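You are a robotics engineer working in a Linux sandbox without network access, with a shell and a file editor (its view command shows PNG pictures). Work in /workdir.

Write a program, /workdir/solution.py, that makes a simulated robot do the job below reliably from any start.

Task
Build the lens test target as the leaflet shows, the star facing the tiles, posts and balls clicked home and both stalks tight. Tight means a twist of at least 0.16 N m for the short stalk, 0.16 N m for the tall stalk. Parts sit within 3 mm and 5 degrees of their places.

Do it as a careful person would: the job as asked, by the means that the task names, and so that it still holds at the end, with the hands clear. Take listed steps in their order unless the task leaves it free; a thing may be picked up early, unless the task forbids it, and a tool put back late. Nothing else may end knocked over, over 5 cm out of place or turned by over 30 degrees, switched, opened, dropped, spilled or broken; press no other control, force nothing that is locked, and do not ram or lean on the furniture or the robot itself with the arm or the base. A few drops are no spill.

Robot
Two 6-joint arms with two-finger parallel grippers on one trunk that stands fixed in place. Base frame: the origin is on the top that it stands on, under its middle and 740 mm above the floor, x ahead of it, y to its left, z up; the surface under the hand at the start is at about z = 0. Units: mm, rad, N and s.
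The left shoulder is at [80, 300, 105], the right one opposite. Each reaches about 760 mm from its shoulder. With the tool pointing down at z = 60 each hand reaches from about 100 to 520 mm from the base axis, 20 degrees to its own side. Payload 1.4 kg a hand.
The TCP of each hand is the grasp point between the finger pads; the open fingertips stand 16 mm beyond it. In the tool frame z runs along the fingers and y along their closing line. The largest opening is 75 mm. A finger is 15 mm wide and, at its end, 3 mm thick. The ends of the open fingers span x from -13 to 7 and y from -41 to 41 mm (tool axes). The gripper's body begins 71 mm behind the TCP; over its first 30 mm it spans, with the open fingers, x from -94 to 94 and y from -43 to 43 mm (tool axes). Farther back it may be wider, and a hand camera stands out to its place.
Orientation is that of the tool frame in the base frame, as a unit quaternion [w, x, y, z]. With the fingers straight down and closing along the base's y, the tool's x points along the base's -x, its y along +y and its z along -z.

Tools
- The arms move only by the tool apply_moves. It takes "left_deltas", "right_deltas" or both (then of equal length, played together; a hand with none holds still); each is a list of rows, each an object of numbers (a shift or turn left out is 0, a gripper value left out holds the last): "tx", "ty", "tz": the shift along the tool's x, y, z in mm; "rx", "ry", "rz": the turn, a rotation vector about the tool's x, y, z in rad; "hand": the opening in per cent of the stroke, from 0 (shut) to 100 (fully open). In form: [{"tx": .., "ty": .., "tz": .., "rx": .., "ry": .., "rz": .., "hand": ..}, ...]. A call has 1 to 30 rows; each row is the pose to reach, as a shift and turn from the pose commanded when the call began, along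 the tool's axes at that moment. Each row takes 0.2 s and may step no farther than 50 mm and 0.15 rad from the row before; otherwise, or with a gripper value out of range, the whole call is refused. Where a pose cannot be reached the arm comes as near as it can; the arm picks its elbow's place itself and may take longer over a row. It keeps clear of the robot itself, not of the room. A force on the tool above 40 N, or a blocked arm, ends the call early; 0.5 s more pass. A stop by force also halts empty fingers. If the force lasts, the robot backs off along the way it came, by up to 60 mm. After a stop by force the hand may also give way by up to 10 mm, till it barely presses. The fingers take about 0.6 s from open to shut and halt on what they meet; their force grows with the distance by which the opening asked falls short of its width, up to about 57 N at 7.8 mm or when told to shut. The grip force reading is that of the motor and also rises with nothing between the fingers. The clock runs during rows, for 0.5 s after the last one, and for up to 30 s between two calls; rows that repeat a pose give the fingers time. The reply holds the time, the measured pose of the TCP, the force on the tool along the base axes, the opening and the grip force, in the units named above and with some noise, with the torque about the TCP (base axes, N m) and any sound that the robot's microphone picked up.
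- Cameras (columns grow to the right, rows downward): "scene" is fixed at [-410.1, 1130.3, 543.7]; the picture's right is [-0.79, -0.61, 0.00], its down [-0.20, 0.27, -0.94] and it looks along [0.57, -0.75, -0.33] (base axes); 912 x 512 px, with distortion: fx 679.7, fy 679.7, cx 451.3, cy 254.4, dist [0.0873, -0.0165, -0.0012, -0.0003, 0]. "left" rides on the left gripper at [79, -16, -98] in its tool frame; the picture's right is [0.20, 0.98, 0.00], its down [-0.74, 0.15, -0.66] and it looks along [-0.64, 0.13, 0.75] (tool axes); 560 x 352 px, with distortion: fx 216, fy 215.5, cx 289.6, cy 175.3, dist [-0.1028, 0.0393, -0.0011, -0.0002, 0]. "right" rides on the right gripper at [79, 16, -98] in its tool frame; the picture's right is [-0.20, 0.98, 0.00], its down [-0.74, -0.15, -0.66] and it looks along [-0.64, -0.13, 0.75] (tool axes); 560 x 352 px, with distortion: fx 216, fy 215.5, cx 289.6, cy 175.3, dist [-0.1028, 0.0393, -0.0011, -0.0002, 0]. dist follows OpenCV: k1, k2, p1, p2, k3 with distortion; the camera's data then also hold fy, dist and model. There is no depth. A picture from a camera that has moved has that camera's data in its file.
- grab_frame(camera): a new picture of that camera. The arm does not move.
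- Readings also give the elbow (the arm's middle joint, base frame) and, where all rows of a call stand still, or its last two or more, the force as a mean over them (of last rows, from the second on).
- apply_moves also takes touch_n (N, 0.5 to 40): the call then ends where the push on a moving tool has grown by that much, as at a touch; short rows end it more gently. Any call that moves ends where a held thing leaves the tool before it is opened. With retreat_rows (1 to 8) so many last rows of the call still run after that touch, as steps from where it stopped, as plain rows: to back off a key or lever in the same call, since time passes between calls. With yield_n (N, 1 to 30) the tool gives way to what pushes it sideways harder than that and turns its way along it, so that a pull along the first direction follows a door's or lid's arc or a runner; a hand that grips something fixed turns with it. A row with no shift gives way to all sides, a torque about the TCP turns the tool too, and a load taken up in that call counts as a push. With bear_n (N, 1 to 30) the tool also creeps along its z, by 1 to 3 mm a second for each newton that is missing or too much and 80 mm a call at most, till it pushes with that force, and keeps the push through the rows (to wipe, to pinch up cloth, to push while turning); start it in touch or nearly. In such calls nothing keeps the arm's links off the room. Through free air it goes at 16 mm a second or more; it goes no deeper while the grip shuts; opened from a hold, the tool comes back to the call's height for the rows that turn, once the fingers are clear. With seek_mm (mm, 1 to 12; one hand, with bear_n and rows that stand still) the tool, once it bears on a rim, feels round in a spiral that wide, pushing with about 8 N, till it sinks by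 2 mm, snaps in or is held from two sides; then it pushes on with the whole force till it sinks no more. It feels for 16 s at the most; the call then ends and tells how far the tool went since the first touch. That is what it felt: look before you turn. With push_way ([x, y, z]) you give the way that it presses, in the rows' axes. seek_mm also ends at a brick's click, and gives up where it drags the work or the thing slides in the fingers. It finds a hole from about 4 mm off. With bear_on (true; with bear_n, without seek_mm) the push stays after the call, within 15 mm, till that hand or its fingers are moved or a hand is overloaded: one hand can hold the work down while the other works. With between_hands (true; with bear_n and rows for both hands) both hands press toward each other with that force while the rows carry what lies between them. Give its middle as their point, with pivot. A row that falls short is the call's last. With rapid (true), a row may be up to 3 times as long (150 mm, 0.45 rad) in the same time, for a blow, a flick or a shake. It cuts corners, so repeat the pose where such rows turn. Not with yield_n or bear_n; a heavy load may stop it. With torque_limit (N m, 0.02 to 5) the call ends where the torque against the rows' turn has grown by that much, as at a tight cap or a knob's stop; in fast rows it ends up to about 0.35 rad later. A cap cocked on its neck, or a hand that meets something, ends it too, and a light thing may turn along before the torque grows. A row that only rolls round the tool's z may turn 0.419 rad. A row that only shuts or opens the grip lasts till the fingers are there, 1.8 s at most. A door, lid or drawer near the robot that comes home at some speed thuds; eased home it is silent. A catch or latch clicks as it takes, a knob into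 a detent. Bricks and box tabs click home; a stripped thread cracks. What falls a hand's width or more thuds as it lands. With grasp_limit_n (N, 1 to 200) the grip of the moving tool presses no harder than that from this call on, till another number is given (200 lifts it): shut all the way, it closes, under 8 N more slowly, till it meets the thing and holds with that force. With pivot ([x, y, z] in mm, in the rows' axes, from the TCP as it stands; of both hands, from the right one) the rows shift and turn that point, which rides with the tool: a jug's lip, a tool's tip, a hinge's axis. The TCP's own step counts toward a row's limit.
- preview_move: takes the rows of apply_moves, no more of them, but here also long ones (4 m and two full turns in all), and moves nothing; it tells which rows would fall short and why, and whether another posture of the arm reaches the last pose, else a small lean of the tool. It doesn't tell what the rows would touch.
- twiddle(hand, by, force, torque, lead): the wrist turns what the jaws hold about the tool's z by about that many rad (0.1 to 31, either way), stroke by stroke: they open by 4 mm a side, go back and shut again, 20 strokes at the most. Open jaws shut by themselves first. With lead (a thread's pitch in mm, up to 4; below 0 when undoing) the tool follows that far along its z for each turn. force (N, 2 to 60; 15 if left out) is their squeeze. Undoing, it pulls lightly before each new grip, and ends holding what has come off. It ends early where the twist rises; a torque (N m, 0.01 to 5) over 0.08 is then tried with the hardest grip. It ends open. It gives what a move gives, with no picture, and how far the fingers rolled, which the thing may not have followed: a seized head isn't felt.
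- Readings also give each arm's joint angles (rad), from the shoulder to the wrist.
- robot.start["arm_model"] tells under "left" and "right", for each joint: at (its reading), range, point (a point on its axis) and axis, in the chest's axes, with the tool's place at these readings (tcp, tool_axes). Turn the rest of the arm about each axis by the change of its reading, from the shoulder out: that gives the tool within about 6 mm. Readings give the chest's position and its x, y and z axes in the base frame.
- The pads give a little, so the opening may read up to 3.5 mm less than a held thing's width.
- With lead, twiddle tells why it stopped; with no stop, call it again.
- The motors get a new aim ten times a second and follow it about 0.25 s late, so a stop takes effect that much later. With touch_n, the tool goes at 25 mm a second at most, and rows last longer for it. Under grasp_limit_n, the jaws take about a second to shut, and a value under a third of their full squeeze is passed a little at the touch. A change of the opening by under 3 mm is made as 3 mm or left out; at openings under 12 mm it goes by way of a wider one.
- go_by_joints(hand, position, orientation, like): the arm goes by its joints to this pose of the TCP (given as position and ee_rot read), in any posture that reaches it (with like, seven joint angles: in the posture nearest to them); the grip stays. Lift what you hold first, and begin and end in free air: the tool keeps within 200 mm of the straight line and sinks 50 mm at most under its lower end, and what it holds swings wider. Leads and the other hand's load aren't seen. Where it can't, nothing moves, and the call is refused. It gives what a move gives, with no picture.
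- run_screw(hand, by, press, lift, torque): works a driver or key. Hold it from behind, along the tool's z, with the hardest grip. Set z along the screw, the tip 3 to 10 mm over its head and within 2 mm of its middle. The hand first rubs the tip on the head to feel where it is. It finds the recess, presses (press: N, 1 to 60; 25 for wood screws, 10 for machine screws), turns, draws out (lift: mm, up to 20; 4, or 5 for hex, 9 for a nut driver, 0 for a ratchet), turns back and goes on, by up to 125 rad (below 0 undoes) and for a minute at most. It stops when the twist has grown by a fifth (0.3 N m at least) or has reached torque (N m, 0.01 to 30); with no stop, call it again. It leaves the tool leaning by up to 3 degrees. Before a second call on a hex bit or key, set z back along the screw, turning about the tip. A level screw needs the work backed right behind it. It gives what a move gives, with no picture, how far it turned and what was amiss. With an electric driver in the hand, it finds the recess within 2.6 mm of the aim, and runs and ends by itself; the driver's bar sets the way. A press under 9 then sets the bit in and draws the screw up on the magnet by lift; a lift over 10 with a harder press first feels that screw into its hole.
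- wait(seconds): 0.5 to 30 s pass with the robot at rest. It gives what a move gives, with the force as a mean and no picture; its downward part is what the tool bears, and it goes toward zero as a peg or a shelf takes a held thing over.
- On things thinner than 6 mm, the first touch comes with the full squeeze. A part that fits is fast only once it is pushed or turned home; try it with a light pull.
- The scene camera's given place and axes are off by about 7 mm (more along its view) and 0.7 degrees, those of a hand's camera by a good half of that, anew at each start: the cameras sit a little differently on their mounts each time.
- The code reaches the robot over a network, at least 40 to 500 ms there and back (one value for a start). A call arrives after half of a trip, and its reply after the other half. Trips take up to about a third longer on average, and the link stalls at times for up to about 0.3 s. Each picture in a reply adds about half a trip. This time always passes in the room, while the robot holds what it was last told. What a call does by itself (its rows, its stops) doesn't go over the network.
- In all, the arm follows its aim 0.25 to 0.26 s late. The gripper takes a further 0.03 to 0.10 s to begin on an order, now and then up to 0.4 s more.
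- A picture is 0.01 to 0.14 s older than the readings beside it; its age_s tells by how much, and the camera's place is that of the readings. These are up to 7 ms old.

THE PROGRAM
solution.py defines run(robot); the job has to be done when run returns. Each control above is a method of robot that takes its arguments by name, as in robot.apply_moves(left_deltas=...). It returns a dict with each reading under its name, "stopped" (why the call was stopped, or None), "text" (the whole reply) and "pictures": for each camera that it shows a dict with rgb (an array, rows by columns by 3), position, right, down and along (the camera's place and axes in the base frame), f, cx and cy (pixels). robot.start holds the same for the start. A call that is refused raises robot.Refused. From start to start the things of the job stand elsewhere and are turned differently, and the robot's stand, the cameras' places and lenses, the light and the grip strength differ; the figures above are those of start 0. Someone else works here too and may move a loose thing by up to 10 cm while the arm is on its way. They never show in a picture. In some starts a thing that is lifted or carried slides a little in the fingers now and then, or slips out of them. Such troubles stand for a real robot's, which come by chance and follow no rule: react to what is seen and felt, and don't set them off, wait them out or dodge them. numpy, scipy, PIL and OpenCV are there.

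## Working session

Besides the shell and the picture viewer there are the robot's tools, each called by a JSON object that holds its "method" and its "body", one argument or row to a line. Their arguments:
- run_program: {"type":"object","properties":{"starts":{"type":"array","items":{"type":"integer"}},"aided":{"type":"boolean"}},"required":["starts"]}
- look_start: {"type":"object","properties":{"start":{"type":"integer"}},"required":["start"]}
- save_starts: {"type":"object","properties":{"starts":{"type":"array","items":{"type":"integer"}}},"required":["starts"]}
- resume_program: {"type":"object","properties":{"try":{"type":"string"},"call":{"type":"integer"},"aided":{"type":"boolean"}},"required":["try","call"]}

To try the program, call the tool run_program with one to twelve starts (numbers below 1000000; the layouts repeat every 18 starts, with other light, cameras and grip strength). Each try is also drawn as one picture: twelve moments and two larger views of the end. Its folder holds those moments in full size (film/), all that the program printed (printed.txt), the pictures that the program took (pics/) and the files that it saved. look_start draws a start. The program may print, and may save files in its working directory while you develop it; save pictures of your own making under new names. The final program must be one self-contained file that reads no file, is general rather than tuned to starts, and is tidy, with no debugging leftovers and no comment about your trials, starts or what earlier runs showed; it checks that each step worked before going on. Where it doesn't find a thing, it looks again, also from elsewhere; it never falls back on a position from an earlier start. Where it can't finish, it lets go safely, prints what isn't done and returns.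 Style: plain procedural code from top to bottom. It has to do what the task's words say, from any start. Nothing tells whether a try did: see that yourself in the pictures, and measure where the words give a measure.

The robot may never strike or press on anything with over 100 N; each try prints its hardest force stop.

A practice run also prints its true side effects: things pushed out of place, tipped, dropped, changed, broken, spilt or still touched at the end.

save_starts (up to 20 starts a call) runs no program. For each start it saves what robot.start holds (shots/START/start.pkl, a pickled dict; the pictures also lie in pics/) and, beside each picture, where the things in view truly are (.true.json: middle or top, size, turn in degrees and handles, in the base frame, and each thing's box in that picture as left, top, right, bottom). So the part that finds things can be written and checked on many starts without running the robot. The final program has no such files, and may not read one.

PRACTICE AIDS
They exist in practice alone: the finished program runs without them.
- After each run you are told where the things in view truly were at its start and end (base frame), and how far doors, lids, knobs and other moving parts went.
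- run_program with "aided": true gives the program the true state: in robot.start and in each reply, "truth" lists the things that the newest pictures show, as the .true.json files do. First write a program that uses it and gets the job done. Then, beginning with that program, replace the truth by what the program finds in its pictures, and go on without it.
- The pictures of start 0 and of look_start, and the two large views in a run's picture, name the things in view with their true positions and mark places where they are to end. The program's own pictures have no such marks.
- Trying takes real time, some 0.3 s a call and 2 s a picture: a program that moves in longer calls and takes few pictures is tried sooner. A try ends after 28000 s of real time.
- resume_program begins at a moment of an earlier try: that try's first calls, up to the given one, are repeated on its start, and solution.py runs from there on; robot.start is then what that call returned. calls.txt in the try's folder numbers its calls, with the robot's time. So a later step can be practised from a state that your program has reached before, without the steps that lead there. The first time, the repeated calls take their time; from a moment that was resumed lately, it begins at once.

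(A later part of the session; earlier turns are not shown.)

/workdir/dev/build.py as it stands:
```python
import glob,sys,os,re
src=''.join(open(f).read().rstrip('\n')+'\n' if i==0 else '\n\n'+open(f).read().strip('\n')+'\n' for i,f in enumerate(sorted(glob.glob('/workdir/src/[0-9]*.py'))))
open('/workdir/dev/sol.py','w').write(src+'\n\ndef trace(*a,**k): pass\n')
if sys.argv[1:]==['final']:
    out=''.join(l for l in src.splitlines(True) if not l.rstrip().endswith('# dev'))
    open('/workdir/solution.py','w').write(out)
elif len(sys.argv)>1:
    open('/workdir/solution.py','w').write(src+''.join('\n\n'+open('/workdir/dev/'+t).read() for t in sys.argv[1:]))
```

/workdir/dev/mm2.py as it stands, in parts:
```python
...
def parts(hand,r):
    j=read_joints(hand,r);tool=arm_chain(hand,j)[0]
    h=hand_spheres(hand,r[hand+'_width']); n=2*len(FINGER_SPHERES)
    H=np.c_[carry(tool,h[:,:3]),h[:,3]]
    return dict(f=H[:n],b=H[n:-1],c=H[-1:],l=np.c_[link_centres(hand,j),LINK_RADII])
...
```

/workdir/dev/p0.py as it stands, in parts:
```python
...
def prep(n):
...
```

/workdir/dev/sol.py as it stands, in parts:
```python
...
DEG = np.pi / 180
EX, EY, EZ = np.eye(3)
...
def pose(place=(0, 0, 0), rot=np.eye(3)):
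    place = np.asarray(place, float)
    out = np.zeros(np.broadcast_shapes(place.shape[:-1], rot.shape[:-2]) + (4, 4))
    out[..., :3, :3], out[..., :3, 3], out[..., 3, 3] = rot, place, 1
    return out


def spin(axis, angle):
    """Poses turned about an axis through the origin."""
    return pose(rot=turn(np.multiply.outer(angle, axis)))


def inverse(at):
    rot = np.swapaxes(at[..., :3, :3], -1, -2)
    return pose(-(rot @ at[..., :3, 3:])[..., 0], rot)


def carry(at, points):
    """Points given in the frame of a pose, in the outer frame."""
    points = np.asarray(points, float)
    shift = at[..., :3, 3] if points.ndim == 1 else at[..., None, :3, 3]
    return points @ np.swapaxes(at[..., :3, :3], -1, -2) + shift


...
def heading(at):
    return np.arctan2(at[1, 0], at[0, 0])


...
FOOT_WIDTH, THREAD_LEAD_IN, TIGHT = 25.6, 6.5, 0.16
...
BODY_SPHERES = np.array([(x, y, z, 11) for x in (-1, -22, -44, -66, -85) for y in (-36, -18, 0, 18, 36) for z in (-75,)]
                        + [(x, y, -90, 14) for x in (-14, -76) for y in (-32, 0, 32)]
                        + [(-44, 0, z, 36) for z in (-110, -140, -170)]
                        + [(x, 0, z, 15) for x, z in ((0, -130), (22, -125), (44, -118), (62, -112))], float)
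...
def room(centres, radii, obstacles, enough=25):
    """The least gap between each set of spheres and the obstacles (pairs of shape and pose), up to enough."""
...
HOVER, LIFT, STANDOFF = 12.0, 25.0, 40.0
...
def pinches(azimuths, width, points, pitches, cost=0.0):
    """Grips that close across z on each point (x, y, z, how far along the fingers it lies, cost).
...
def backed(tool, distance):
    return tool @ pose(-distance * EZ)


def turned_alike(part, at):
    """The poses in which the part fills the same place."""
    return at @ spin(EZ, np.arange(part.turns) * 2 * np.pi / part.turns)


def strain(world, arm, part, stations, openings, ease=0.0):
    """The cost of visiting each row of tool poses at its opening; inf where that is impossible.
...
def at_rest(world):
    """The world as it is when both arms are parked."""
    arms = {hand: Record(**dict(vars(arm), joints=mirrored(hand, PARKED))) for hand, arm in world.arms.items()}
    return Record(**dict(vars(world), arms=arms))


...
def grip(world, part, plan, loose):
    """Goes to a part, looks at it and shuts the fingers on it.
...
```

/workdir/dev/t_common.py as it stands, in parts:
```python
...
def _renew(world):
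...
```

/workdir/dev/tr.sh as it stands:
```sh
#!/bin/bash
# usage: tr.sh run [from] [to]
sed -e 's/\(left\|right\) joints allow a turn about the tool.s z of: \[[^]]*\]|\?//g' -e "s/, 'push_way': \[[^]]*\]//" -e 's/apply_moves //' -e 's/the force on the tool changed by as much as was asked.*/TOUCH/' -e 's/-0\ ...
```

View /tmp/a.png

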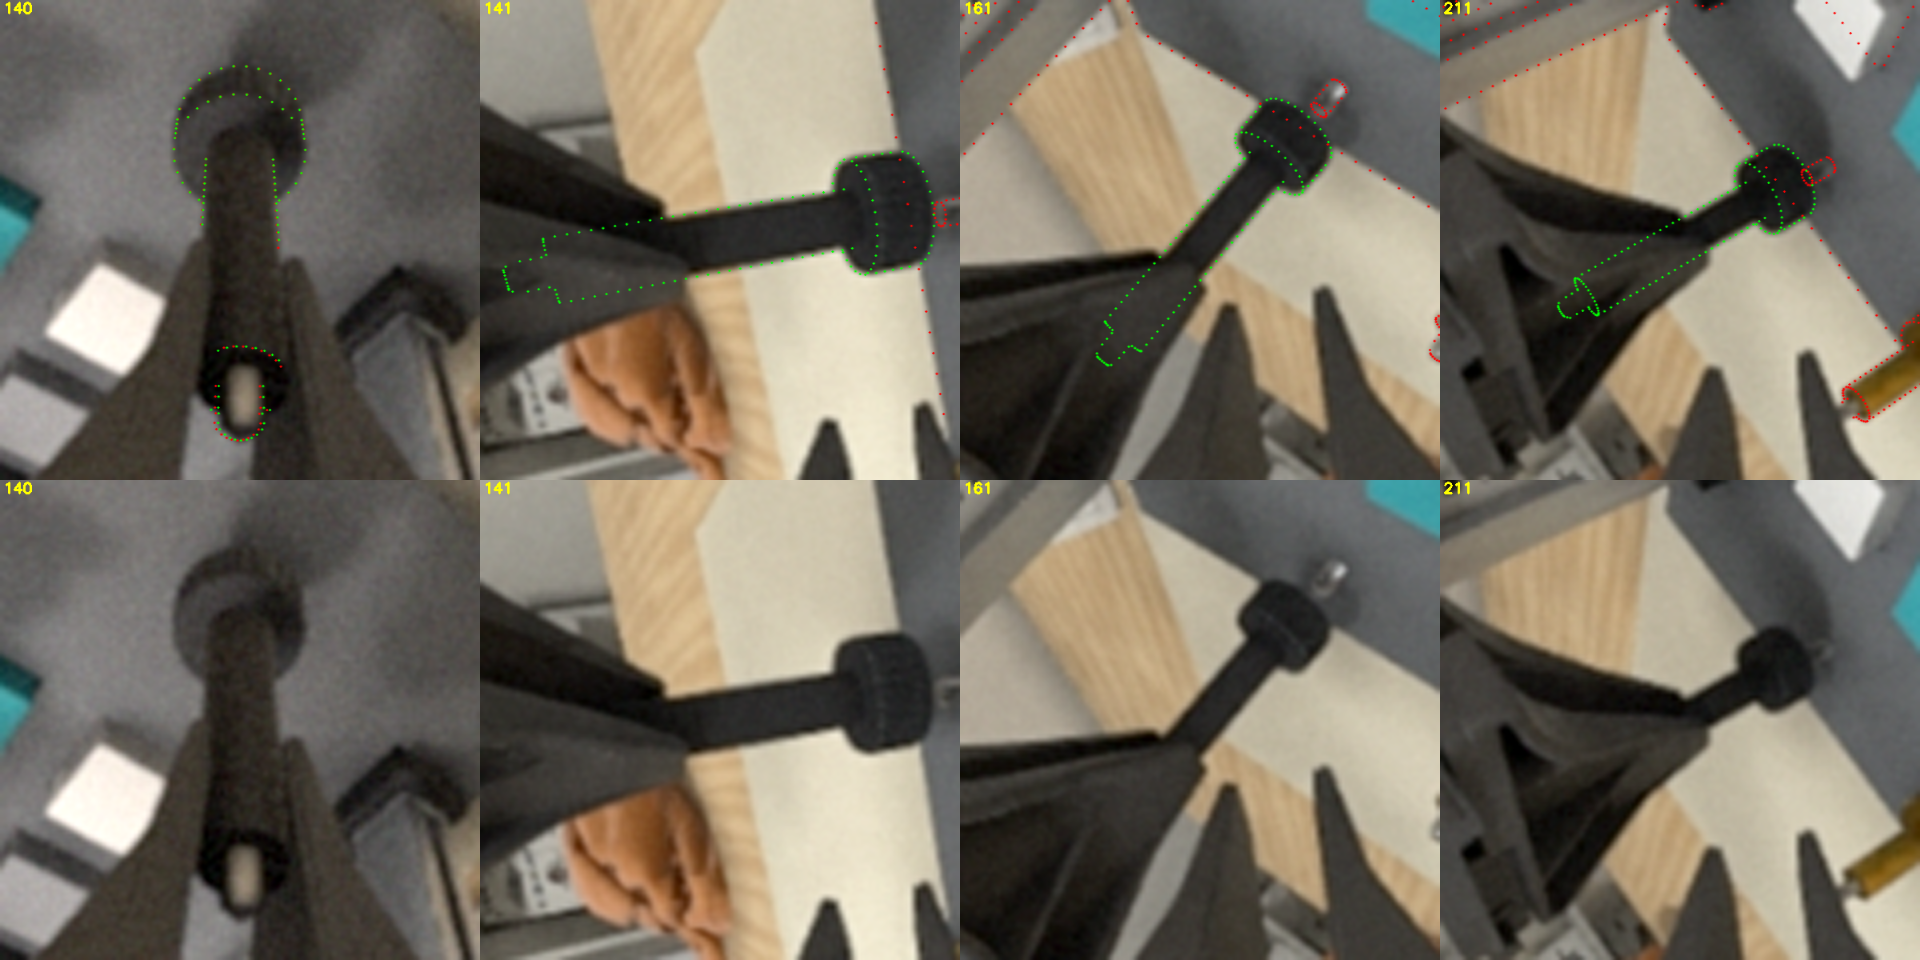

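```bash
cd /workdir/dev; W=230 ./tr.sh 030_start34 401 443 | grep -v '  settle'
```

```text
401 base 0.68 106 [1.0 0.3 0.5 0.2 0.1 0.5] <v97>
401 base 0.77 247 [0.7 -1.1 -0.6 -0.2 0.1 -0.3] <v98>
401 seated rail 0.86 361 free 0.86 <v99>
401 miss rail [-0.4 0.5 0.2 0 -2.6 -0.2]
401 == saved ramp
401 PLAN ramp right 06 direct [7.7 0 32.6] [0.3 0 -1.0]
404 spot ramp 0.36 0.84 [-0.4 1.2 -1.1 0.7 0 0.3] <v100>
406    > {'touch_n': 12} F [-0.3 0.1 2.5] w 51.80 
409 in hand 0.79 236 [0.3 -0.1 0 -0.2 0 0.1] free 0.79 [0.3 -0.2 -0.1 -0.2 0 0.1] <v101>
414 base 0.61 111 [-0.1 0 -0.9 0.3 0.3 0.1] <v102>
414 base 0.75 154 [0.0 -0.4 0.5 0 0.1 -0.1] <v103>
414 in hand 0.28 356 [0 -1.1 0.9 -1.8 -0.2 0.5] free 0.33 [5.5 -0.8 -2.6 -1.3 -8.2 0.9] <v104>
414 SLID
414 witness <v105>
415   creep [-5.1 3.5 -8.2 0.8 1.7 -0.2]
416   creep [0 2.6 -5.7 0.8 0.4 -0.1]
417    > {} F [-2.8 -1.6 13.8] w 35.80 stops so far: 1, the hardest at 44 N|stopped in row 2 (right hand): the force on the tool passed its limit at 44 N (the readings are from after the stop); the commanded pose is now the measur
417   creep [-2.8 3.2 -12.8 0.6 1.4 0]
418    > {} F [1.7 1.0 33.6] w 35.80 stops so far: 1, the hardest at 44 N
418   creep [0.2 3.4 -16.9 0.7 0.7 0]
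419    > {} F [-3.0 -0.3 15.0] w 35.80 stops so far: 2, the hardest at 44 N|stopped in row 2 (right hand): the force on the tool passed its limit at 42 N (the readings are from after the stop); the commanded pose is now the measur
419 over [2.6 -2.3 21.5 -0.5 -1.8 0.1] F [-3.0 -0.3 15.0] -> 24.23
420    > {} F [-1.1 -0.7 24.2] w 35.60 stops so far: 2, the hardest at 44 N
422 base 0.67 158 [-3.0 0.1 -6.4 0 1.2 0.2] <v106>
422 base 0.74 157 [0.2 -0.4 0.4 0 0 -0.1] <v107>
422 in hand 0.28 320 [-1.2 1.2 0 1.5 0.8 -0.1] free 0.43 [1.0 1.0 -13.6 1.1 -1.6 -0.9] <v108>
422 SLID
422 witness <v109>
423    > {} F [-1.9 0.5 17.2] w 35.60 stops so far: 2, the hardest at 44 N
423   creep [-3.6 1.7 0.5 0.3 0.6 0.4]
424    > {} F [0.3 -0.5 17.9] w 35.60 stops so far: 2, the hardest at 44 N
424   creep [-3.0 1.0 -1.6 0.4 0.4 0.2]
425    > {} F [2.9 -0.1 21.6] w 35.60 stops so far: 2, the hardest at 44 N
425   creep [-2.4 1.1 -3.3 0.3 0.2 0.1]
426    > {} F [0.6 0.2 23.9] w 35.60 stops so far: 2, the hardest at 44 N
426   creep [-0.5 1.4 -11.5 0.2 0.2 0]
427    > {} F [-3.7 -2.6 14.9] w 35.80 stops so far: 3, the hardest at 44 N|stopped in row 4 (right hand): the force on the tool passed its limit at 43 N (the readings are from after the stop); the commanded pose is now the measur
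427 over [3.9 -1.1 12.0 0 -1.6 0] F [-3.7 -2.6 14.9] -> 14.53
428    > {} F [-2.3 -1.3 7.7] w 35.60 stops so far: 3, the hardest at 44 N
430 base 0.74 153 [-1.4 1.1 -1.2 0.3 0.4 0.2] <v110>
430 base 0.73 148 [0.4 -1.2 0.2 -0.1 0.1 0] <v111>
430 in hand 0.80 313 [-0.5 -0.1 -2.6 -0.1 -0.4 -0.6] free 0.80 [-0.5 -0.1 -2.6 -0.1 -0.4 -0.6] <v112>
430 witness <v113>
431    > {} F [-2.3 -1.0 -3.0] w 35.60 stops so far: 3, the hardest at 44 N
431   creep [5.3 0.9 2.2 0.4 -1.3 0.2]
432    > {} F [3.2 1.1 -1.3] w 35.60 stops so far: 3, the hardest at 44 N
432   creep [3.8 -0.6 -1.4 -0.1 -0.9 0.1]
433    > {} F [6.2 2.6 0.2] w 35.60 stops so far: 3, the hardest at 44 N
433   creep [1.5 -0.2 -2.8 -0.2 -0.3 0]
434    > {} F [1.3 0.7 0.2] w 35.60 stops so far: 3, the hardest at 44 N
434   creep [1.1 -0.7 -9.9 -0.2 -0.2 0]
435    > {} F [-4.5 -1.0 1.7] w 35.60 stops so far: 3, the hardest at 44 N
435 over [1.5 0.9 0.6 0.2 -0.4 0.1] F [-4.5 -1.0 1.7] -> 0.64
436    > {} F [-2.0 0.3 5.4] w 35.60 stops so far: 3, the hardest at 44 N
436 over [1.4 1.1 0.3 0.3 -0.3 0.1] F [-2.0 0.3 5.4] -> 1.02
436 over [1.4 1.1 0.3 0.3 -0.3 0.1] F [-2.0 0.3 5.4] -> 1.02
437    > {} F [-5.7 -2.0 -3.6] w 35.60 stops so far: 3, the hardest at 44 N
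439 base 0.70 127 [-0.2 0.5 -0.2 0 -0.2 0.1] <v114>
439 base 0.74 153 [0.5 -1.1 0.3 -0.1 0.1 0] <v115>
439 in hand 0.76 286 [-1.1 0.4 -2.3 0.7 0.5 0] free 0.76 [-1.2 0.4 -2.3 0.7 0.5 0] <v116>
439 witness <v117>
439 foot [-0.8 0.1 2.1 1.2] [0.4 2.2]
440    > {} F [0.5 0.6 0] w 43.60 stops so far: 3, the hardest at 44 N
441    > {} F [1.4 0.5 -3.4] w 43.60 stops so far: 3, the hardest at 44 N
443 base 0.72 153 [0.6 -0.8 0.4 0 0 -0.1] <v118>
443 base 0.81 135 [0.1 0.3 0 0 0.1 0.1] <v119>
443 seated ramp 0.84 370 free 0.75 <v120>
443 miss ramp [-0.1 0.2 -0.1 0.9 -0.3 0.5]
443 == saved short stalk
443 PLAN short stalk right 7.51 meet [-5.6 0 2.6] [0.9 0 0.5]
```

```bash
cd /workdir/dev; cat p0.py; cat d2.py | head -40
```

```text
from d2 import *
_t=open('/workdir/dev/t_common.py').read();exec(_t[_t.index('def _renew'):_t.index('def _load')])
def pit(g): return round(np.arccos(-g[2,2].clip(-1,1))/DEG)
def prep(n):
    w,V=det(n)
    for p in w.parts: p.placed=False
    _renew(w)
    for a in w.arms.values(): a.joints=mirrored(a.name,PARKED)
    for p in w.parts:
        if p.name in HOLDER_PLACES: p.at=pose(np.r_[p.at[:2,3],MAT_TOP],w.base[:3,:3])
        elif p.at is not None: p.at=settled(w,p,p.at)
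    return w
if __name__=='__main__':
  for n in map(int,sys.argv[1:]):
    w=prep(n);out=[];t=time.time()
    for p in w.parts:
        if p.at is None: continue
        try:
            t1=time.time();pl=plan_for(w,p);t1=time.time()-t1
            (pl.cost>2 or pl.spot is not None) and out.append('%s:%s%.1f/%d%s%s'%(p.name[:2]+p.kind[:1],pl.arm.name[0].upper(),pl.cost,pit(inverse(pl.grasp)),'*' if pl.spot is not None else '>%d[%d,%d]'%(pit(p.grips.at[pl.passing.second]),standoff(p,inverse(pl.grasp)),standoff(p,p.grips.at[pl.passing.second])) if pl.passing else '','(%ds)'%t1 if t1>6 else ''))
        except Failed as e: out.append(p.name+' FAIL')
        p.at=w.base@p.seat
    print(n,'%ds'%(time.time()-t),w.base[:2,3].round(),' '.join(out),flush=True)
from d1 import *
_t=open('/workdir/dev/t_common.py').read();exec(_t[_t.index('def _renew'):_t.index('def _load')])
def det(n):
    w,V=pickle.load(open(f'/tmp/det{n}.pkl','rb'))
    for p in w.parts: p.placed=False
    return _renew(w),V
if __name__=='__main__':
    ims=[]
    for n in range(18):
        w,V=det(n)
        for nm in sys.argv[1:]:
            ims.append(crop(w,V,[p for p in w.parts if p.name==nm][0]))
    sheet(ims,9,scale=1.3)
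```

```bash
cd /workdir/dev; grep -h 'twists\| range \|approach' /workdir/runs/027*/trace.txt /workdir/runs/030*/trace.txt | cut -c1-170; W=150 ./tr.sh 030_start34 570 676 | grep stroke
```

```text
408 range [0.0 -175.0]
446 approach left 0.05 [0.0 0.0 -1.0]
464 twists 0.03 [23.0 28.0 27.0 30.0 34.0]
495 range [0.0 -80.0]
573 approach left 1.34 [0.2 -0.2 -0.9]
590 twists 0.04 [22.5 29.5 28.5 36.5]
617 approach left 0.19 [-0.0 -0.3 -0.9]
689 approach left 0.20 [0.1 0.3 -0.9]
506 range [0.0 -175.0]
540 approach left 0.07 [0.0 0.0 -1.0]
567 twists 0.06 [2.0 -4.0 1.0 3.0 1.0 0.0 -2.0 -1.0 -1.0 4.0 -3.0 2.0 0.0]
587 twists 0.08 [-4.5 -0.5 -2.5 0.5 3.5 -2.5 2.5 4.5 5.5 -4.5 0.5 -0.5 3.5]
607 twists 0.07 [2.5 3.5 12.5 19.5 12.5 8.5 12.5 9.5 15.5 -1.5 0.5 0.5 -2.5]
627 twists 0.06 [4.0 -0.0 4.0 -0.0 1.0 4.0 4.0 7.0 11.0 17.0 15.0 2.0 5.0]
645 twists 0.04 [7.5 2.5 7.5 11.5 14.5 27.5 19.5 30.5 27.5 22.5 37.5]
678 range [0.0 -75.0]
744 approach left 3.03 [-0.1 0.3 -0.9]
772 twists 0.04 [5.0 4.0 10.0 3.0 3.0 18.0 6.0 5.0 10.0 -4.0 9.0 13.0 9.0]
792 twists 0.07 [-1.0 -2.0 -5.0 -3.0 3.0 -2.0 -2.0 3.0 2.0 7.0 2.0 2.0 4.0]
812 twists 0.06 [1.5 1.5 3.5 7.5 3.5 10.5 6.5 8.5 10.5 4.5 6.5 0.5 9.5]
832 twists 0.06 [1.5 0.5 0.5 4.5 1.5 2.5 1.5 3.5 3.5 2.5 6.5 10.5 9.5]
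852 twists 0.03 [0.0 5.0 8.0 4.0 9.0 12.0 12.0 11.0 10.0 14.0 16.0 14.0 13.0]
872 twists 0.04 [3.5 -5.5 2.5 3.5 0.5 7.5 1.5 7.5 12.5 13.5 10.5 4.5 12.5]
892 twists 0.03 [6.0 6.0 0.0 2.0 5.0 6.0 6.0 5.0 7.0 6.0 4.0 7.0 10.0]
912 twists 0.03 [3.5 4.5 6.5 6.5 10.5 3.5 9.5 11.5 15.5 19.5 20.5 25.5 29.5]
924 twists 0.03 [20.0 24.0 30.0 24.0 49.0]
952 approach left 0.19 [0.2 -0.2 -0.9]
998 approach left 0.26 [0.2 -0.3 -0.9]
471 range [0.0 -175.0]
509 approach left 0.05 [0.0 0.0 -1.0]
527 twists 0.04 [24.0 29.0 29.0 31.0 35.0]
564 range [0.0 -85.0]
638 approach left 2.78 [0.2 -0.2 -0.9]
654 twists 0.01 [18.5 35.5]
682 approach left 0.20 [-0.1 -0.3 -0.9]
720 approach left 0.26 [0.2 -0.3 -0.9]
309 approach right 0.79 [0.5 -0.0 -0.9]
605 range [0.0 -175.0]
643 approach left 0.05 [0.0 0.0 -1.0]
658 twists -0.01 [34.0]
819 range [-5.0 -80.0]
901 approach left 1.08 [0.2 0.2 -0.9]
922 twists 0.05 [22.0 24.0 22.0 37.0]
958 approach left 0.20 [0.2 -0.2 -0.9]
990 approach left 0.19 [0.2 -0.3 -0.9]
1013 approach left 0.21 [0.1 -0.3 -0.9]
1039 approach left 0.21 [0.2 -0.2 -0.9]
1065 approach left 0.21 [0.2 -0.2 -0.9]
1089 approach left 0.20 [0.2 -0.3 -0.9]
1117 approach left 0.23 [0.3 -0.1 -0.9]
1143 approach left 0.22 [0.2 -0.2 -0.9]
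1171 approach left 0.18 [0.2 -0.3 -0.9]
1200 approach left 0.19 [0.3 -0.1 -0.9]
482 range [0.0 -175.0]
524 approach left 0.06 [0.0 0.0 -1.0]
525    > apply_moves {} F [-0.6 -7.5 -4.1] w 13.00 right hand out of reach, approached as far as the arm can: row 3 (row 3: the arm would meet the other arm; short by 19.
525 approach left 0.06 [0.0 0.0 -1.0]
526    > apply_moves {} F [-0.1 -4.6 -3.5] w 13.00 right hand out of reach, approached as far as the arm can: row 1 (row 1: the arm would meet the other arm; short by 16.
526 approach left 0.05 [0.0 0.0 -1.0]
527    > apply_moves {} F [0.0 -4.1 -2.2] w 13.00 right hand out of reach, approached as far as the arm can: row 1 (row 1: the arm would meet the other arm; short by 16.0
527 approach left 0.06 [0.0 0.0 -1.0]
528    > apply_moves {} F [1.2 -4.6 -2.7] w 13.00 right hand out of reach, approached as far as the arm can: row 1 (row 1: the arm would meet the other arm; short by 16.0
528 approach left 0.05 [0.0 0.0 -1.0]
529    > apply_moves {} F [-0.6 -3.5 -2.4] w 13.00 right hand out of reach, approached as far as the arm can: row 1 (row 1: the arm would meet the other arm; short by 15.
529 approach left 0.05 [0.0 0.0 -1.0]
530    > apply_moves {} F [0.2 -3.5 -2.4] w 13.00 right hand out of reach, approached as far as the arm can: row 1 (row 1: the arm would meet the other arm; short by 15.0
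530 approach left 0.06 [0.0 0.0 -1.0]
531    > apply_moves {} F [0.9 -2.7 -1.8] w 13.00 right hand out of reach, approached as far as the arm can: row 1 (row 1: the arm would meet the other arm; short by 16.0
531 approach left 0.09 [0.0 0.0 -1.0]
532    > apply_moves {} F [-0.2 -2.2 -1.5] w 13.00 right hand out of reach, approached as far as the arm can: row 1 (row 1: the arm would meet the other arm; short by 16.
532 approach left 0.06 [0.0 0.0 -1.0]
533    > apply_moves {} F [0.3 -3.2 -1.1] w 13.00 right hand out of reach, approached as far as the arm can: row 1 (row 1: the arm would meet the other arm; short by 16.0
533 approach left 0.05 [0.0 0.0 -1.0]
534    > apply_moves {} F [0.5 -2.4 -0.7] w 13.00 right hand out of reach, approached as far as the arm can: row 1 (row 1: the arm would meet the other arm; short by 17.0
536    > apply_moves {} F [1.4 1.0 0.9] w 19.80 left hand out of reach, approached as far as the arm can: row 12 (row 12: the arm would meet the other arm; short by 7.0 m
490 range [0.0 -175.0]
532 approach left 0.05 [0.0 0.0 -1.0]
548 twists 0.05 [28.5 29.5 29.5 48.5]
585 range [0.0 -65.0]
683 approach left 3.76 [-0.3 -0.1 -0.9]
699 twists 0.04 [26.5 32.5]
768 approach left 0.19 [0.2 -0.2 -0.9]
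801 approach left 0.41 [0.2 -0.3 -0.9]
398    > apply_moves {} F [-1.3 -0.5 2.1] w 36.00 left hand out of reach, approached as far as the arm can: row 1 (row 1: the arm would meet the robot's body; short by 8.
399    > apply_moves {} F [-0.7 -1.5 0.3] w 36.00 left hand out of reach, approached as far as the arm can: row 1 (row 1: the arm would meet the robot's body; short by 11
400    > apply_moves {} F [-0.4 -1.5 0.5] w 36.00 left hand out of reach, approached as far as the arm can: row 1 (row 1: the arm would meet the robot's body; short by 11
401    > apply_moves {} F [-1.0 -2.2 0.4] w 36.00 left hand out of reach, approached as far as the arm can: row 1 (row 1: the arm would meet the robot's body; short by 11
402    > apply_moves {} F [-0.8 -2.1 0.5] w 36.00 left hand out of reach, approached as far as the arm can: row 1 (row 1: the arm would meet the robot's body; short by 11
403    > apply_moves {} F [-0.5 -2.1 0.5] w 36.00 left hand out of reach, approached as far as the arm can: row 1 (row 1: the arm would meet the robot's body; short by 11
404    > apply_moves {'touch_n': 12} F [-1.6 -1.3 -0.2] w 36.00 left hand out of reach, approached as far as the arm can: row 1 (row 1: the arm would meet the robot's bod
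405    > apply_moves {} F [-0.6 -1.0 0.2] w 36.00 left hand out of reach, approached as far as the arm can: row 1 (row 1: the arm would meet the robot's body; short by 13
406    > apply_moves {} F [-1.1 -2.0 0.8] w 36.00 left hand out of reach, approached as far as the arm can: row 1 (row 1: the arm would meet the robot's body; short by 13
407    > apply_moves {} F [-0.6 -2.3 0.1] w 36.00 left hand out of reach, approached as far as the arm can: row 1 (row 1: the arm would meet the robot's body; short by 13
408    > apply_moves {} F [-1.0 -1.7 0.6] w 36.00 left hand out of reach, approached as far as the arm can: row 1 (row 1: the arm would meet the robot's body; short by 14
409    > apply_moves {} F [-0.8 -1.0 1.3] w 36.00 left hand out of reach, approached as far as the arm can: row 1 (row 1: the arm would meet the robot's body; short by 13
527 range [0.0 -175.0]
569 approach left 0.09 [0.0 0.0 -1.0]
570    > apply_moves {} F [-1.0 2.8 -1.3] w 12.60 right hand out of reach, approached as far as the arm can: row 6 (row 6: the arm would meet the other arm; short by 34.0
570 approach left 0.06 [0.0 0.0 -1.0]
571    > apply_moves {} F [-0.7 2.1 -1.4] w 12.60 right hand out of reach, approached as far as the arm can: row 1 (row 1: the arm would meet the other arm; short by 18.0
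571 approach left 0.05 [0.0 0.0 -1.0]
572    > apply_moves {} F [-0.9 2.3 -0.1] w 12.60 right hand out of reach, approached as far as the arm can: row 1 (row 1: the arm would meet the other arm; short by 18.0
572 approach left 0.05 [0.0 0.0 -1.0]
573    > apply_moves {} F [-0.6 2.7 0.6] w 12.60 right hand out of reach, approached as far as the arm can: row 1 (row 1: the arm would meet the other arm; short by 18.0 
573 approach left 0.05 [0.0 0.0 -1.0]
574    > apply_moves {} F [-0.2 1.6 -0.1] w 12.60 right hand out of reach, approached as far as the arm can: row 1 (row 1: the arm would meet the other arm; short by 18.0
574 approach left 0.05 [0.0 0.0 -1.0]
575    > apply_moves {} F [-0.6 1.4 0.0] w 12.60 right hand out of reach, approached as far as the arm can: row 1 (row 1: the arm would meet the other arm; short by 17.0 
575 approach left 0.05 [0.0 0.0 -1.0]
576    > apply_moves {} F [-0.2 2.1 -0.5] w 12.60 right hand out of reach, approached as far as the arm can: row 1 (row 1: the arm would meet the other arm; short by 18.0
576 approach left 0.07 [0.0 0.0 -1.0]
577    > apply_moves {} F [0.3 1.8 -0.9] w 12.60 right hand out of reach, approached as far as the arm can: row 1 (row 1: the arm would meet the other arm; short by 18.0 
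577 approach left 0.08 [0.0 0.0 -1.0]
578    > apply_moves {} F [-0.1 2.3 -0.9] w 12.60 right hand out of reach, approached as far as the arm can: row 1 (row 1: the arm would meet the other arm; short by 18.0
580    > apply_moves {} F [2.0 0.5 3.9] w 19.50 left hand out of reach, approached as far as the arm can: row 14 (row 14: the arm would meet the other arm; short by 29.0 
545 range [0.0 -175.0]
587 approach left 0.06 [0.0 0.0 -1.0]
604 twists 0.02 [27.0 29.0 34.0]
641 range [0.0 -60.0]
747 approach left 1.11 [0.1 -0.3 -0.9]
765 twists 0.05 [15.0 20.0 25.0 26.0 41.0]
808 approach left 0.18 [0.1 -0.3 -0.9]
851 approach left 0.19 [0.2 -0.2 -0.9]
109    > apply_moves {'touch_n': 12} F [0.2 -1.0 2.0] w 44.00 right hand out of reach, approached as far as the arm can: row 5 (row 5: the arm would meet the robot's body
110    > apply_moves {} F [0.7 -0.8 1.4] w 44.00 right hand out of reach, approached as far as the arm can: row 1 (row 1: the arm would meet the robot's body; short by 4.
111    > apply_moves {} F [0.3 -0.2 2.0] w 44.00 right hand out of reach, approached as far as the arm can: row 1 (row 1: the arm would meet the robot's body; short by 4.
112    > apply_moves {} F [-0.8 -1.1 0.6] w 44.00 right hand out of reach, approached as far as the arm can: row 1 (row 1: the arm would meet the robot's body; short by 4
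113    > apply_moves {} F [-0.8 -1.5 0.3] w 44.00 right hand out of reach, approached as far as the arm can: row 1 (row 1: the arm would meet the robot's body; short by 4
114    > apply_moves {} F [0.0 -0.8 1.0] w 44.00 right hand out of reach, approached as far as the arm can: row 1 (row 1: the arm would meet the robot's body; short by 4.
477 range [0.0 -175.0]
519 approach left 0.06 [0.0 0.0 -1.0]
538 twists 0.04 [19.5 17.5 22.5 25.5 37.5]
570 range [-355.0 -415.0]
676 approach left inf [0.6 0.0 -0.8]
676 approach left inf [0.6 0.0 -0.8]
676 approach left inf [0.6 0.0 -0.8]
676 approach left inf [0.6 0.0 -0.8]
676 approach left inf [0.6 0.0 -0.8]
676 approach left inf [0.6 0.0 -0.8]
676 approach left inf [0.6 0.0 -0.8]
676 approach left inf [0.6 0.0 -0.8]
676 approach left inf [0.6 0.0 -0.8]
676 approach left inf [0.6 0.0 -0.8]
405    > apply_moves {'touch_n': 12} F [2.0 2.0 1.2] w 36.00 left hand out of reach, approached as far as the arm can: row 2 (row 2: the arm would meet the robot's body; 
406    > apply_moves {} F [2.2 0.6 1.1] w 36.00 left hand out of reach, approached as far as the arm can: row 1 (row 1: the arm would meet the robot's body; short by 7.0 
407    > apply_moves {} F [2.0 0.9 0.6] w 36.00 left hand out of reach, approached as far as the arm can: row 1 (row 1: the arm would meet the robot's body; short by 8.0 
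408    > apply_moves {} F [0.8 1.1 0.9] w 36.00 left hand out of reach, approached as far as the arm can: row 1 (row 1: the arm would meet the robot's body; short by 8.0 
409    > apply_moves {} F [2.2 0.3 1.2] w 36.00 left hand out of reach, approached as far as the arm can: row 1 (row 1: the arm would meet the robot's body; short by 7.0 
410    > apply_moves {} F [1.5 0.4 1.2] w 36.00 left hand out of reach, approached as far as the arm can: row 1 (row 1: the arm would meet the robot's body; short by 8.0 
525 range [0.0 -175.0]
567 approach left 0.05 [0.0 0.0 -1.0]
586 twists 0.04 [25.5 30.5 25.5 30.5 34.5]
765    > apply_moves {} F [0.5 0.7 1.4] w 12.50 right hand out of reach, approached as far as the arm can: row 10 (row 10: the arm would meet the other arm; short by 25.0
803 range [-175.0 -240.0]
833 range [-5.0 -75.0]
982 approach left 1.13 [0.1 -0.3 -0.9]
995 approach left 1.20 [0.1 -0.3 -0.9]
1014 twists 0.84 [37.5]
572 stroke 00 05 None [0.7 0.5 4.4] [4.3 -3.8 2.7]
576 stroke 0.17 05 None [0.2 0.7 4.7] [4.1 -5.5 3.4]
580 stroke 0.33 0.12 None [-0.8 0.5 4.9] [3.9 -4.1 3.1]
584 stroke 0.50 07 None [-0.2 0.3 5.1] [3.6 -5.3 5.3]
588 stroke 0.67 06 None [-0.2 0.6 5.4] [3.7 -3.8 3.6]
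592 stroke 0.83 0.11 None [-0.7 0.5 5.9] [2.6 -3.7 5.4]
596 stroke 1.00 07 None [0.0 0.7 4.4] [6.3 -6.3 1.1]
600 stroke 1.17 05 None [-0.5 0.4 5.4] [2.7 -3.5 3.0]
604 stroke 1.33 08 None [-0.9 0.3 5.6] [2.3 -3.4 3.2]
608 stroke 1.50 03 None [-0.4 0.8 6.1] [1.8 -4.1 4.2]
612 stroke 1.67 05 None [-0.2 0.5 5.4] [3.0 -2.6 1.4]
616 stroke 1.83 04 None [-0.3 0.6 5.3] [-2.5 1.3 0.3]
620 stroke 2.00 07 None [0 0.7 5.1] [4.4 -5.0 5.3]
624 stroke 2.17 05 None [-0.7 0.5 5.7] [4.6 -5.2 4.9]
628 stroke 2.33 08 None [-0.5 0.5 5.2] [3.8 -5.0 2.6]
632 stroke 2.50 06 None [-0.5 0.5 5.8] [-2.9 1.0 0.1]
636 stroke 2.67 03 None [-0.1 0.7 4.1] [4.2 -5.3 0.6]
640 stroke 2.83 04 None [-0.5 0.7 5.4] [3.5 -5.2 2.3]
644 stroke 3.00 05 None [0.0 1.0 5.5] [3.7 -4.5 4.3]
648 stroke 3.17 05 None [0.0 0.8 4.5] [4.2 -4.0 1.7]
652 stroke 3.33 05 None [-0.6 0.9 4.9] [-5.0 3.9 -0.2]
656 stroke 3.50 05 None [-0.7 0.4 4.8] [3.9 -4.1 3.2]
660 stroke 3.67 04 None [-0.3 1.0 5.9] [2.5 -3.3 4.4]
664 stroke 3.83 0.14 None [-0.2 0.9 5.6] [4.5 -5.5 1.4]
668 stroke 4.00 09 stopped in row 5 (left hand): the torque grew by the amount asked; the commanded pose is now the measured one [-1.0 -1.9 5.4] [-3.0
672 stroke 4.17 09 stopped in row 3 (left hand): the torque grew by the amount asked; the commanded pose is now the measured one [-0.3 -1.5 4.0] [-6.1
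```

```bash
cd /workdir/dev; export OMP_NUM_THREADS=1; ls /tmp/det*.pkl | wc -l; cat > p1.py <<'E'
from p0 import *
def tcost(w,part,count,pitches,pts,opening,ease=0):
    grips = np.array([grip[0] for grip in pinches((0,), FOOT_WIDTH, pts, pitches)])
    grips = grips[room(carry(grips, BODY_SPHERES[:, :3]), BODY_SPHERES[:, 3], [(part.form, np.eye(4))]) > 8]
    steps = spin(EZ, -np.arange(count) * 3 * DEG)
    paths = (turned_alike(part, np.eye(4))[:, None, None] @ steps @ grips[:, None]).reshape(-1, len(steps), 4, 4)
    ix=np.linspace(0,count-1,4).round().astype(int)
    stations = np.concatenate([paths[:, ix], backed(paths[:, ix], 18), backed(paths[:, [0,-1]], STANDOFF)], 1)
    costs = np.array([strain(at_rest(w), arm, part, part.at @ stations, np.full(len(paths), opening),ease) for arm in w.arms.values()])
    costs += 3 * (1 + paths[:, 0, 2, 2])
    return '%.1f(%d,%d)'%(costs.min(),*np.isfinite(costs).sum(1))
for n in range(18):
    w=prep(n)
    for p in w.parts[:16]: p.at=w.base@p.seat
    part=w.parts[15]
    print(n,w.base[:2,3].round(),round(heading(w.base)/DEG),[tcost(w,part,c,p,pts,o) for c,p,pts,o in [(16,range(-40,41,10),[(0,0,9,9,0)],37.6),(10,range(-40,41,10),[(0,0,9,9,0)],37.6),(10,range(-60,61,5),[(0,0,9,9,0)],37.6),(10,range(-60,61,5),[(0,0,9,9,0)],34.6)]],flush=True)
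E
python3 build.py >/dev/null; time python3 p1.py
```

```text
18
0 [373. 130.] 0 ['1.0(6,0)', '0.6(14,0)', '0.6(20,0)', '0.6(20,0)']
1 [371. -15.] 0 ['2.4(2,0)', '1.1(8,0)', '1.0(12,0)', '1.0(12,0)']
2 [ 386. -265.] 1 ['inf(0,0)', '2.2(0,6)', '2.2(0,8)', '1.9(0,8)']
3 [375. 135.] 1 ['1.3(4,0)', '0.6(12,0)', '0.6(18,0)', '0.6(18,0)']
4 [371. -24.] 0 ['2.6(2,0)', '1.3(10,0)', '1.3(14,0)', '1.3(14,0)']
5 [374.  28.] 0 ['3.0(2,0)', '0.6(10,0)', '0.6(16,0)', '0.6(16,0)']
6 [369.  34.] 0 ['2.7(2,0)', '0.6(10,0)', '0.6(16,0)', '0.6(16,0)']
7 [332.  78.] 0 ['1.2(6,0)', '0.6(16,0)', '0.6(24,0)', '0.6(24,0)']
8 [336. -22.] 0 ['2.9(2,0)', '1.4(10,0)', '1.2(14,0)', '1.2(14,0)']
9 [380.  31.] 0 ['2.9(2,0)', '0.7(10,0)', '0.7(16,0)', '0.7(16,0)']
10 [383. -75.] 0 ['inf(0,0)', '3.5(2,0)', '3.5(2,0)', '3.5(2,0)']
11 [377. 131.] 0 ['1.7(6,0)', '0.6(12,0)', '0.6(18,0)', '0.6(18,0)']
12 [377.  30.] 0 ['3.0(4,0)', '0.6(12,0)', '0.6(18,0)', '0.6(18,0)']
13 [370.  18.] 1 ['3.6(2,0)', '0.6(8,0)', '0.6(12,0)', '0.6(12,0)']
14 [384.  32.] 0 ['3.0(4,0)', '0.6(12,0)', '0.6(16,0)', '0.6(16,0)']
15 [376.  87.] 1 ['0.9(6,0)', '0.6(14,0)', '0.6(20,0)', '0.6(20,0)']
16 [379. -68.] 0 ['inf(0,0)', '2.8(4,0)', '2.3(6,0)', '2.3(6,0)']
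17 [377.  80.] 0 ['1.1(6,0)', '0.7(12,0)', '0.7(18,0)', '0.7(18,0)']
real	0m10.862s
user	0m10.578s
sys	0m0.221s
```

```bash
cd /workdir/dev; export OMP_NUM_THREADS=1; cat > p1b.py <<'E'
exec(open('p1.py').read().split('for n in range')[0])
w=prep(10);b0=w.base.copy()
for x in (330,385):
  for y in range(-280,141,35):
    ch=pose((x,y,28))@inverse(w.base);w.base=ch@w.base;w.mat=w.base;_renew(w)
    for p in w.parts: p.at=None
    for p in w.parts[:16]: p.at=w.base@p.seat
    part=w.parts[15];part.turns=48
    print(x,y,[tcost(w,part,c,p,pts,o) for c,p,pts,o in [(10,range(-60,61,5),[(0,0,9,9,0)],35.6),(8,range(-60,61,5),[(0,0,9,9,0)],35.6),(6,range(-60,61,5),[(0,0,9,9,0)],35.6)]],flush=True)
E
time python3 p1b.py
```

```text
Traceback (most recent call last):
  File "/workdir/dev/p1b.py", line 5, in <module>
    ch=pose((x,y,28))@inverse(w.base);w.base=ch@w.base;w.mat=w.base;_renew(w)
                                                                    ^^^^^^
NameError: name '_renew' is not defined

real	0m0.740s
user	0m0.704s
sys	0m0.032s
```

```bash
cd /workdir/dev; export OMP_NUM_THREADS=1; sed -i "1a from c0 import _renew" p1b.py; time python3 p1b.py
```

```text
330 -280 ['0.9(0,18)', '0.7(0,24)', '0.7(0,30)']
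330 -245 ['1.5(0,12)', '1.0(0,18)', '0.7(0,20)']
330 -210 ['3.0(0,4)', '1.9(6,8)', '1.3(10,12)']
330 -175 ['inf(0,0)', '1.6(6,2)', '1.2(12,6)']
330 -140 ['2.1(10,0)', '1.3(14,0)', '0.8(18,0)']
330 -105 ['1.2(10,0)', '1.1(14,0)', '0.8(20,0)']
330 -70 ['1.0(16,0)', '0.7(20,0)', '0.6(28,0)']
330 -35 ['0.8(22,0)', '0.7(30,0)', '0.6(40,0)']
330 0 ['0.6(30,0)', '0.6(38,0)', '0.6(48,0)']
330 35 ['0.6(38,0)', '0.6(46,0)', '0.6(56,0)']
330 70 ['0.6(42,0)', '0.6(50,0)', '0.6(62,0)']
330 105 ['0.6(46,0)', '0.6(54,0)', '0.6(66,0)']
330 140 ['0.6(48,0)', '0.6(56,0)', '0.6(68,0)']
385 -280 ['1.3(0,12)', '0.8(0,18)', '0.7(0,22)']
385 -245 ['2.6(0,6)', '1.6(0,10)', '0.9(0,16)']
385 -210 ['inf(0,0)', '3.0(0,4)', '2.0(0,8)']
385 -175 ['inf(0,0)', '2.9(2,0)', '2.0(6,2)']
385 -140 ['inf(0,0)', '1.9(6,0)', '1.1(12,0)']
385 -105 ['2.0(6,0)', '1.4(12,0)', '0.7(18,0)']
385 -70 ['1.0(10,0)', '1.0(16,0)', '0.7(20,0)']
385 -35 ['1.0(14,0)', '0.6(22,0)', '0.6(34,0)']
385 0 ['0.7(22,0)', '0.6(34,0)', '0.6(46,0)']
385 35 ['0.7(28,0)', '0.6(38,0)', '0.6(50,0)']
385 70 ['0.6(32,0)', '0.6(44,0)', '0.6(54,0)']
385 105 ['0.6(32,0)', '0.6(44,0)', '0.6(54,0)']
385 140 ['0.6(36,0)', '0.6(48,0)', '0.6(58,0)']
real	0m24.225s
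user	0m23.890s
sys	0m0.316s
```

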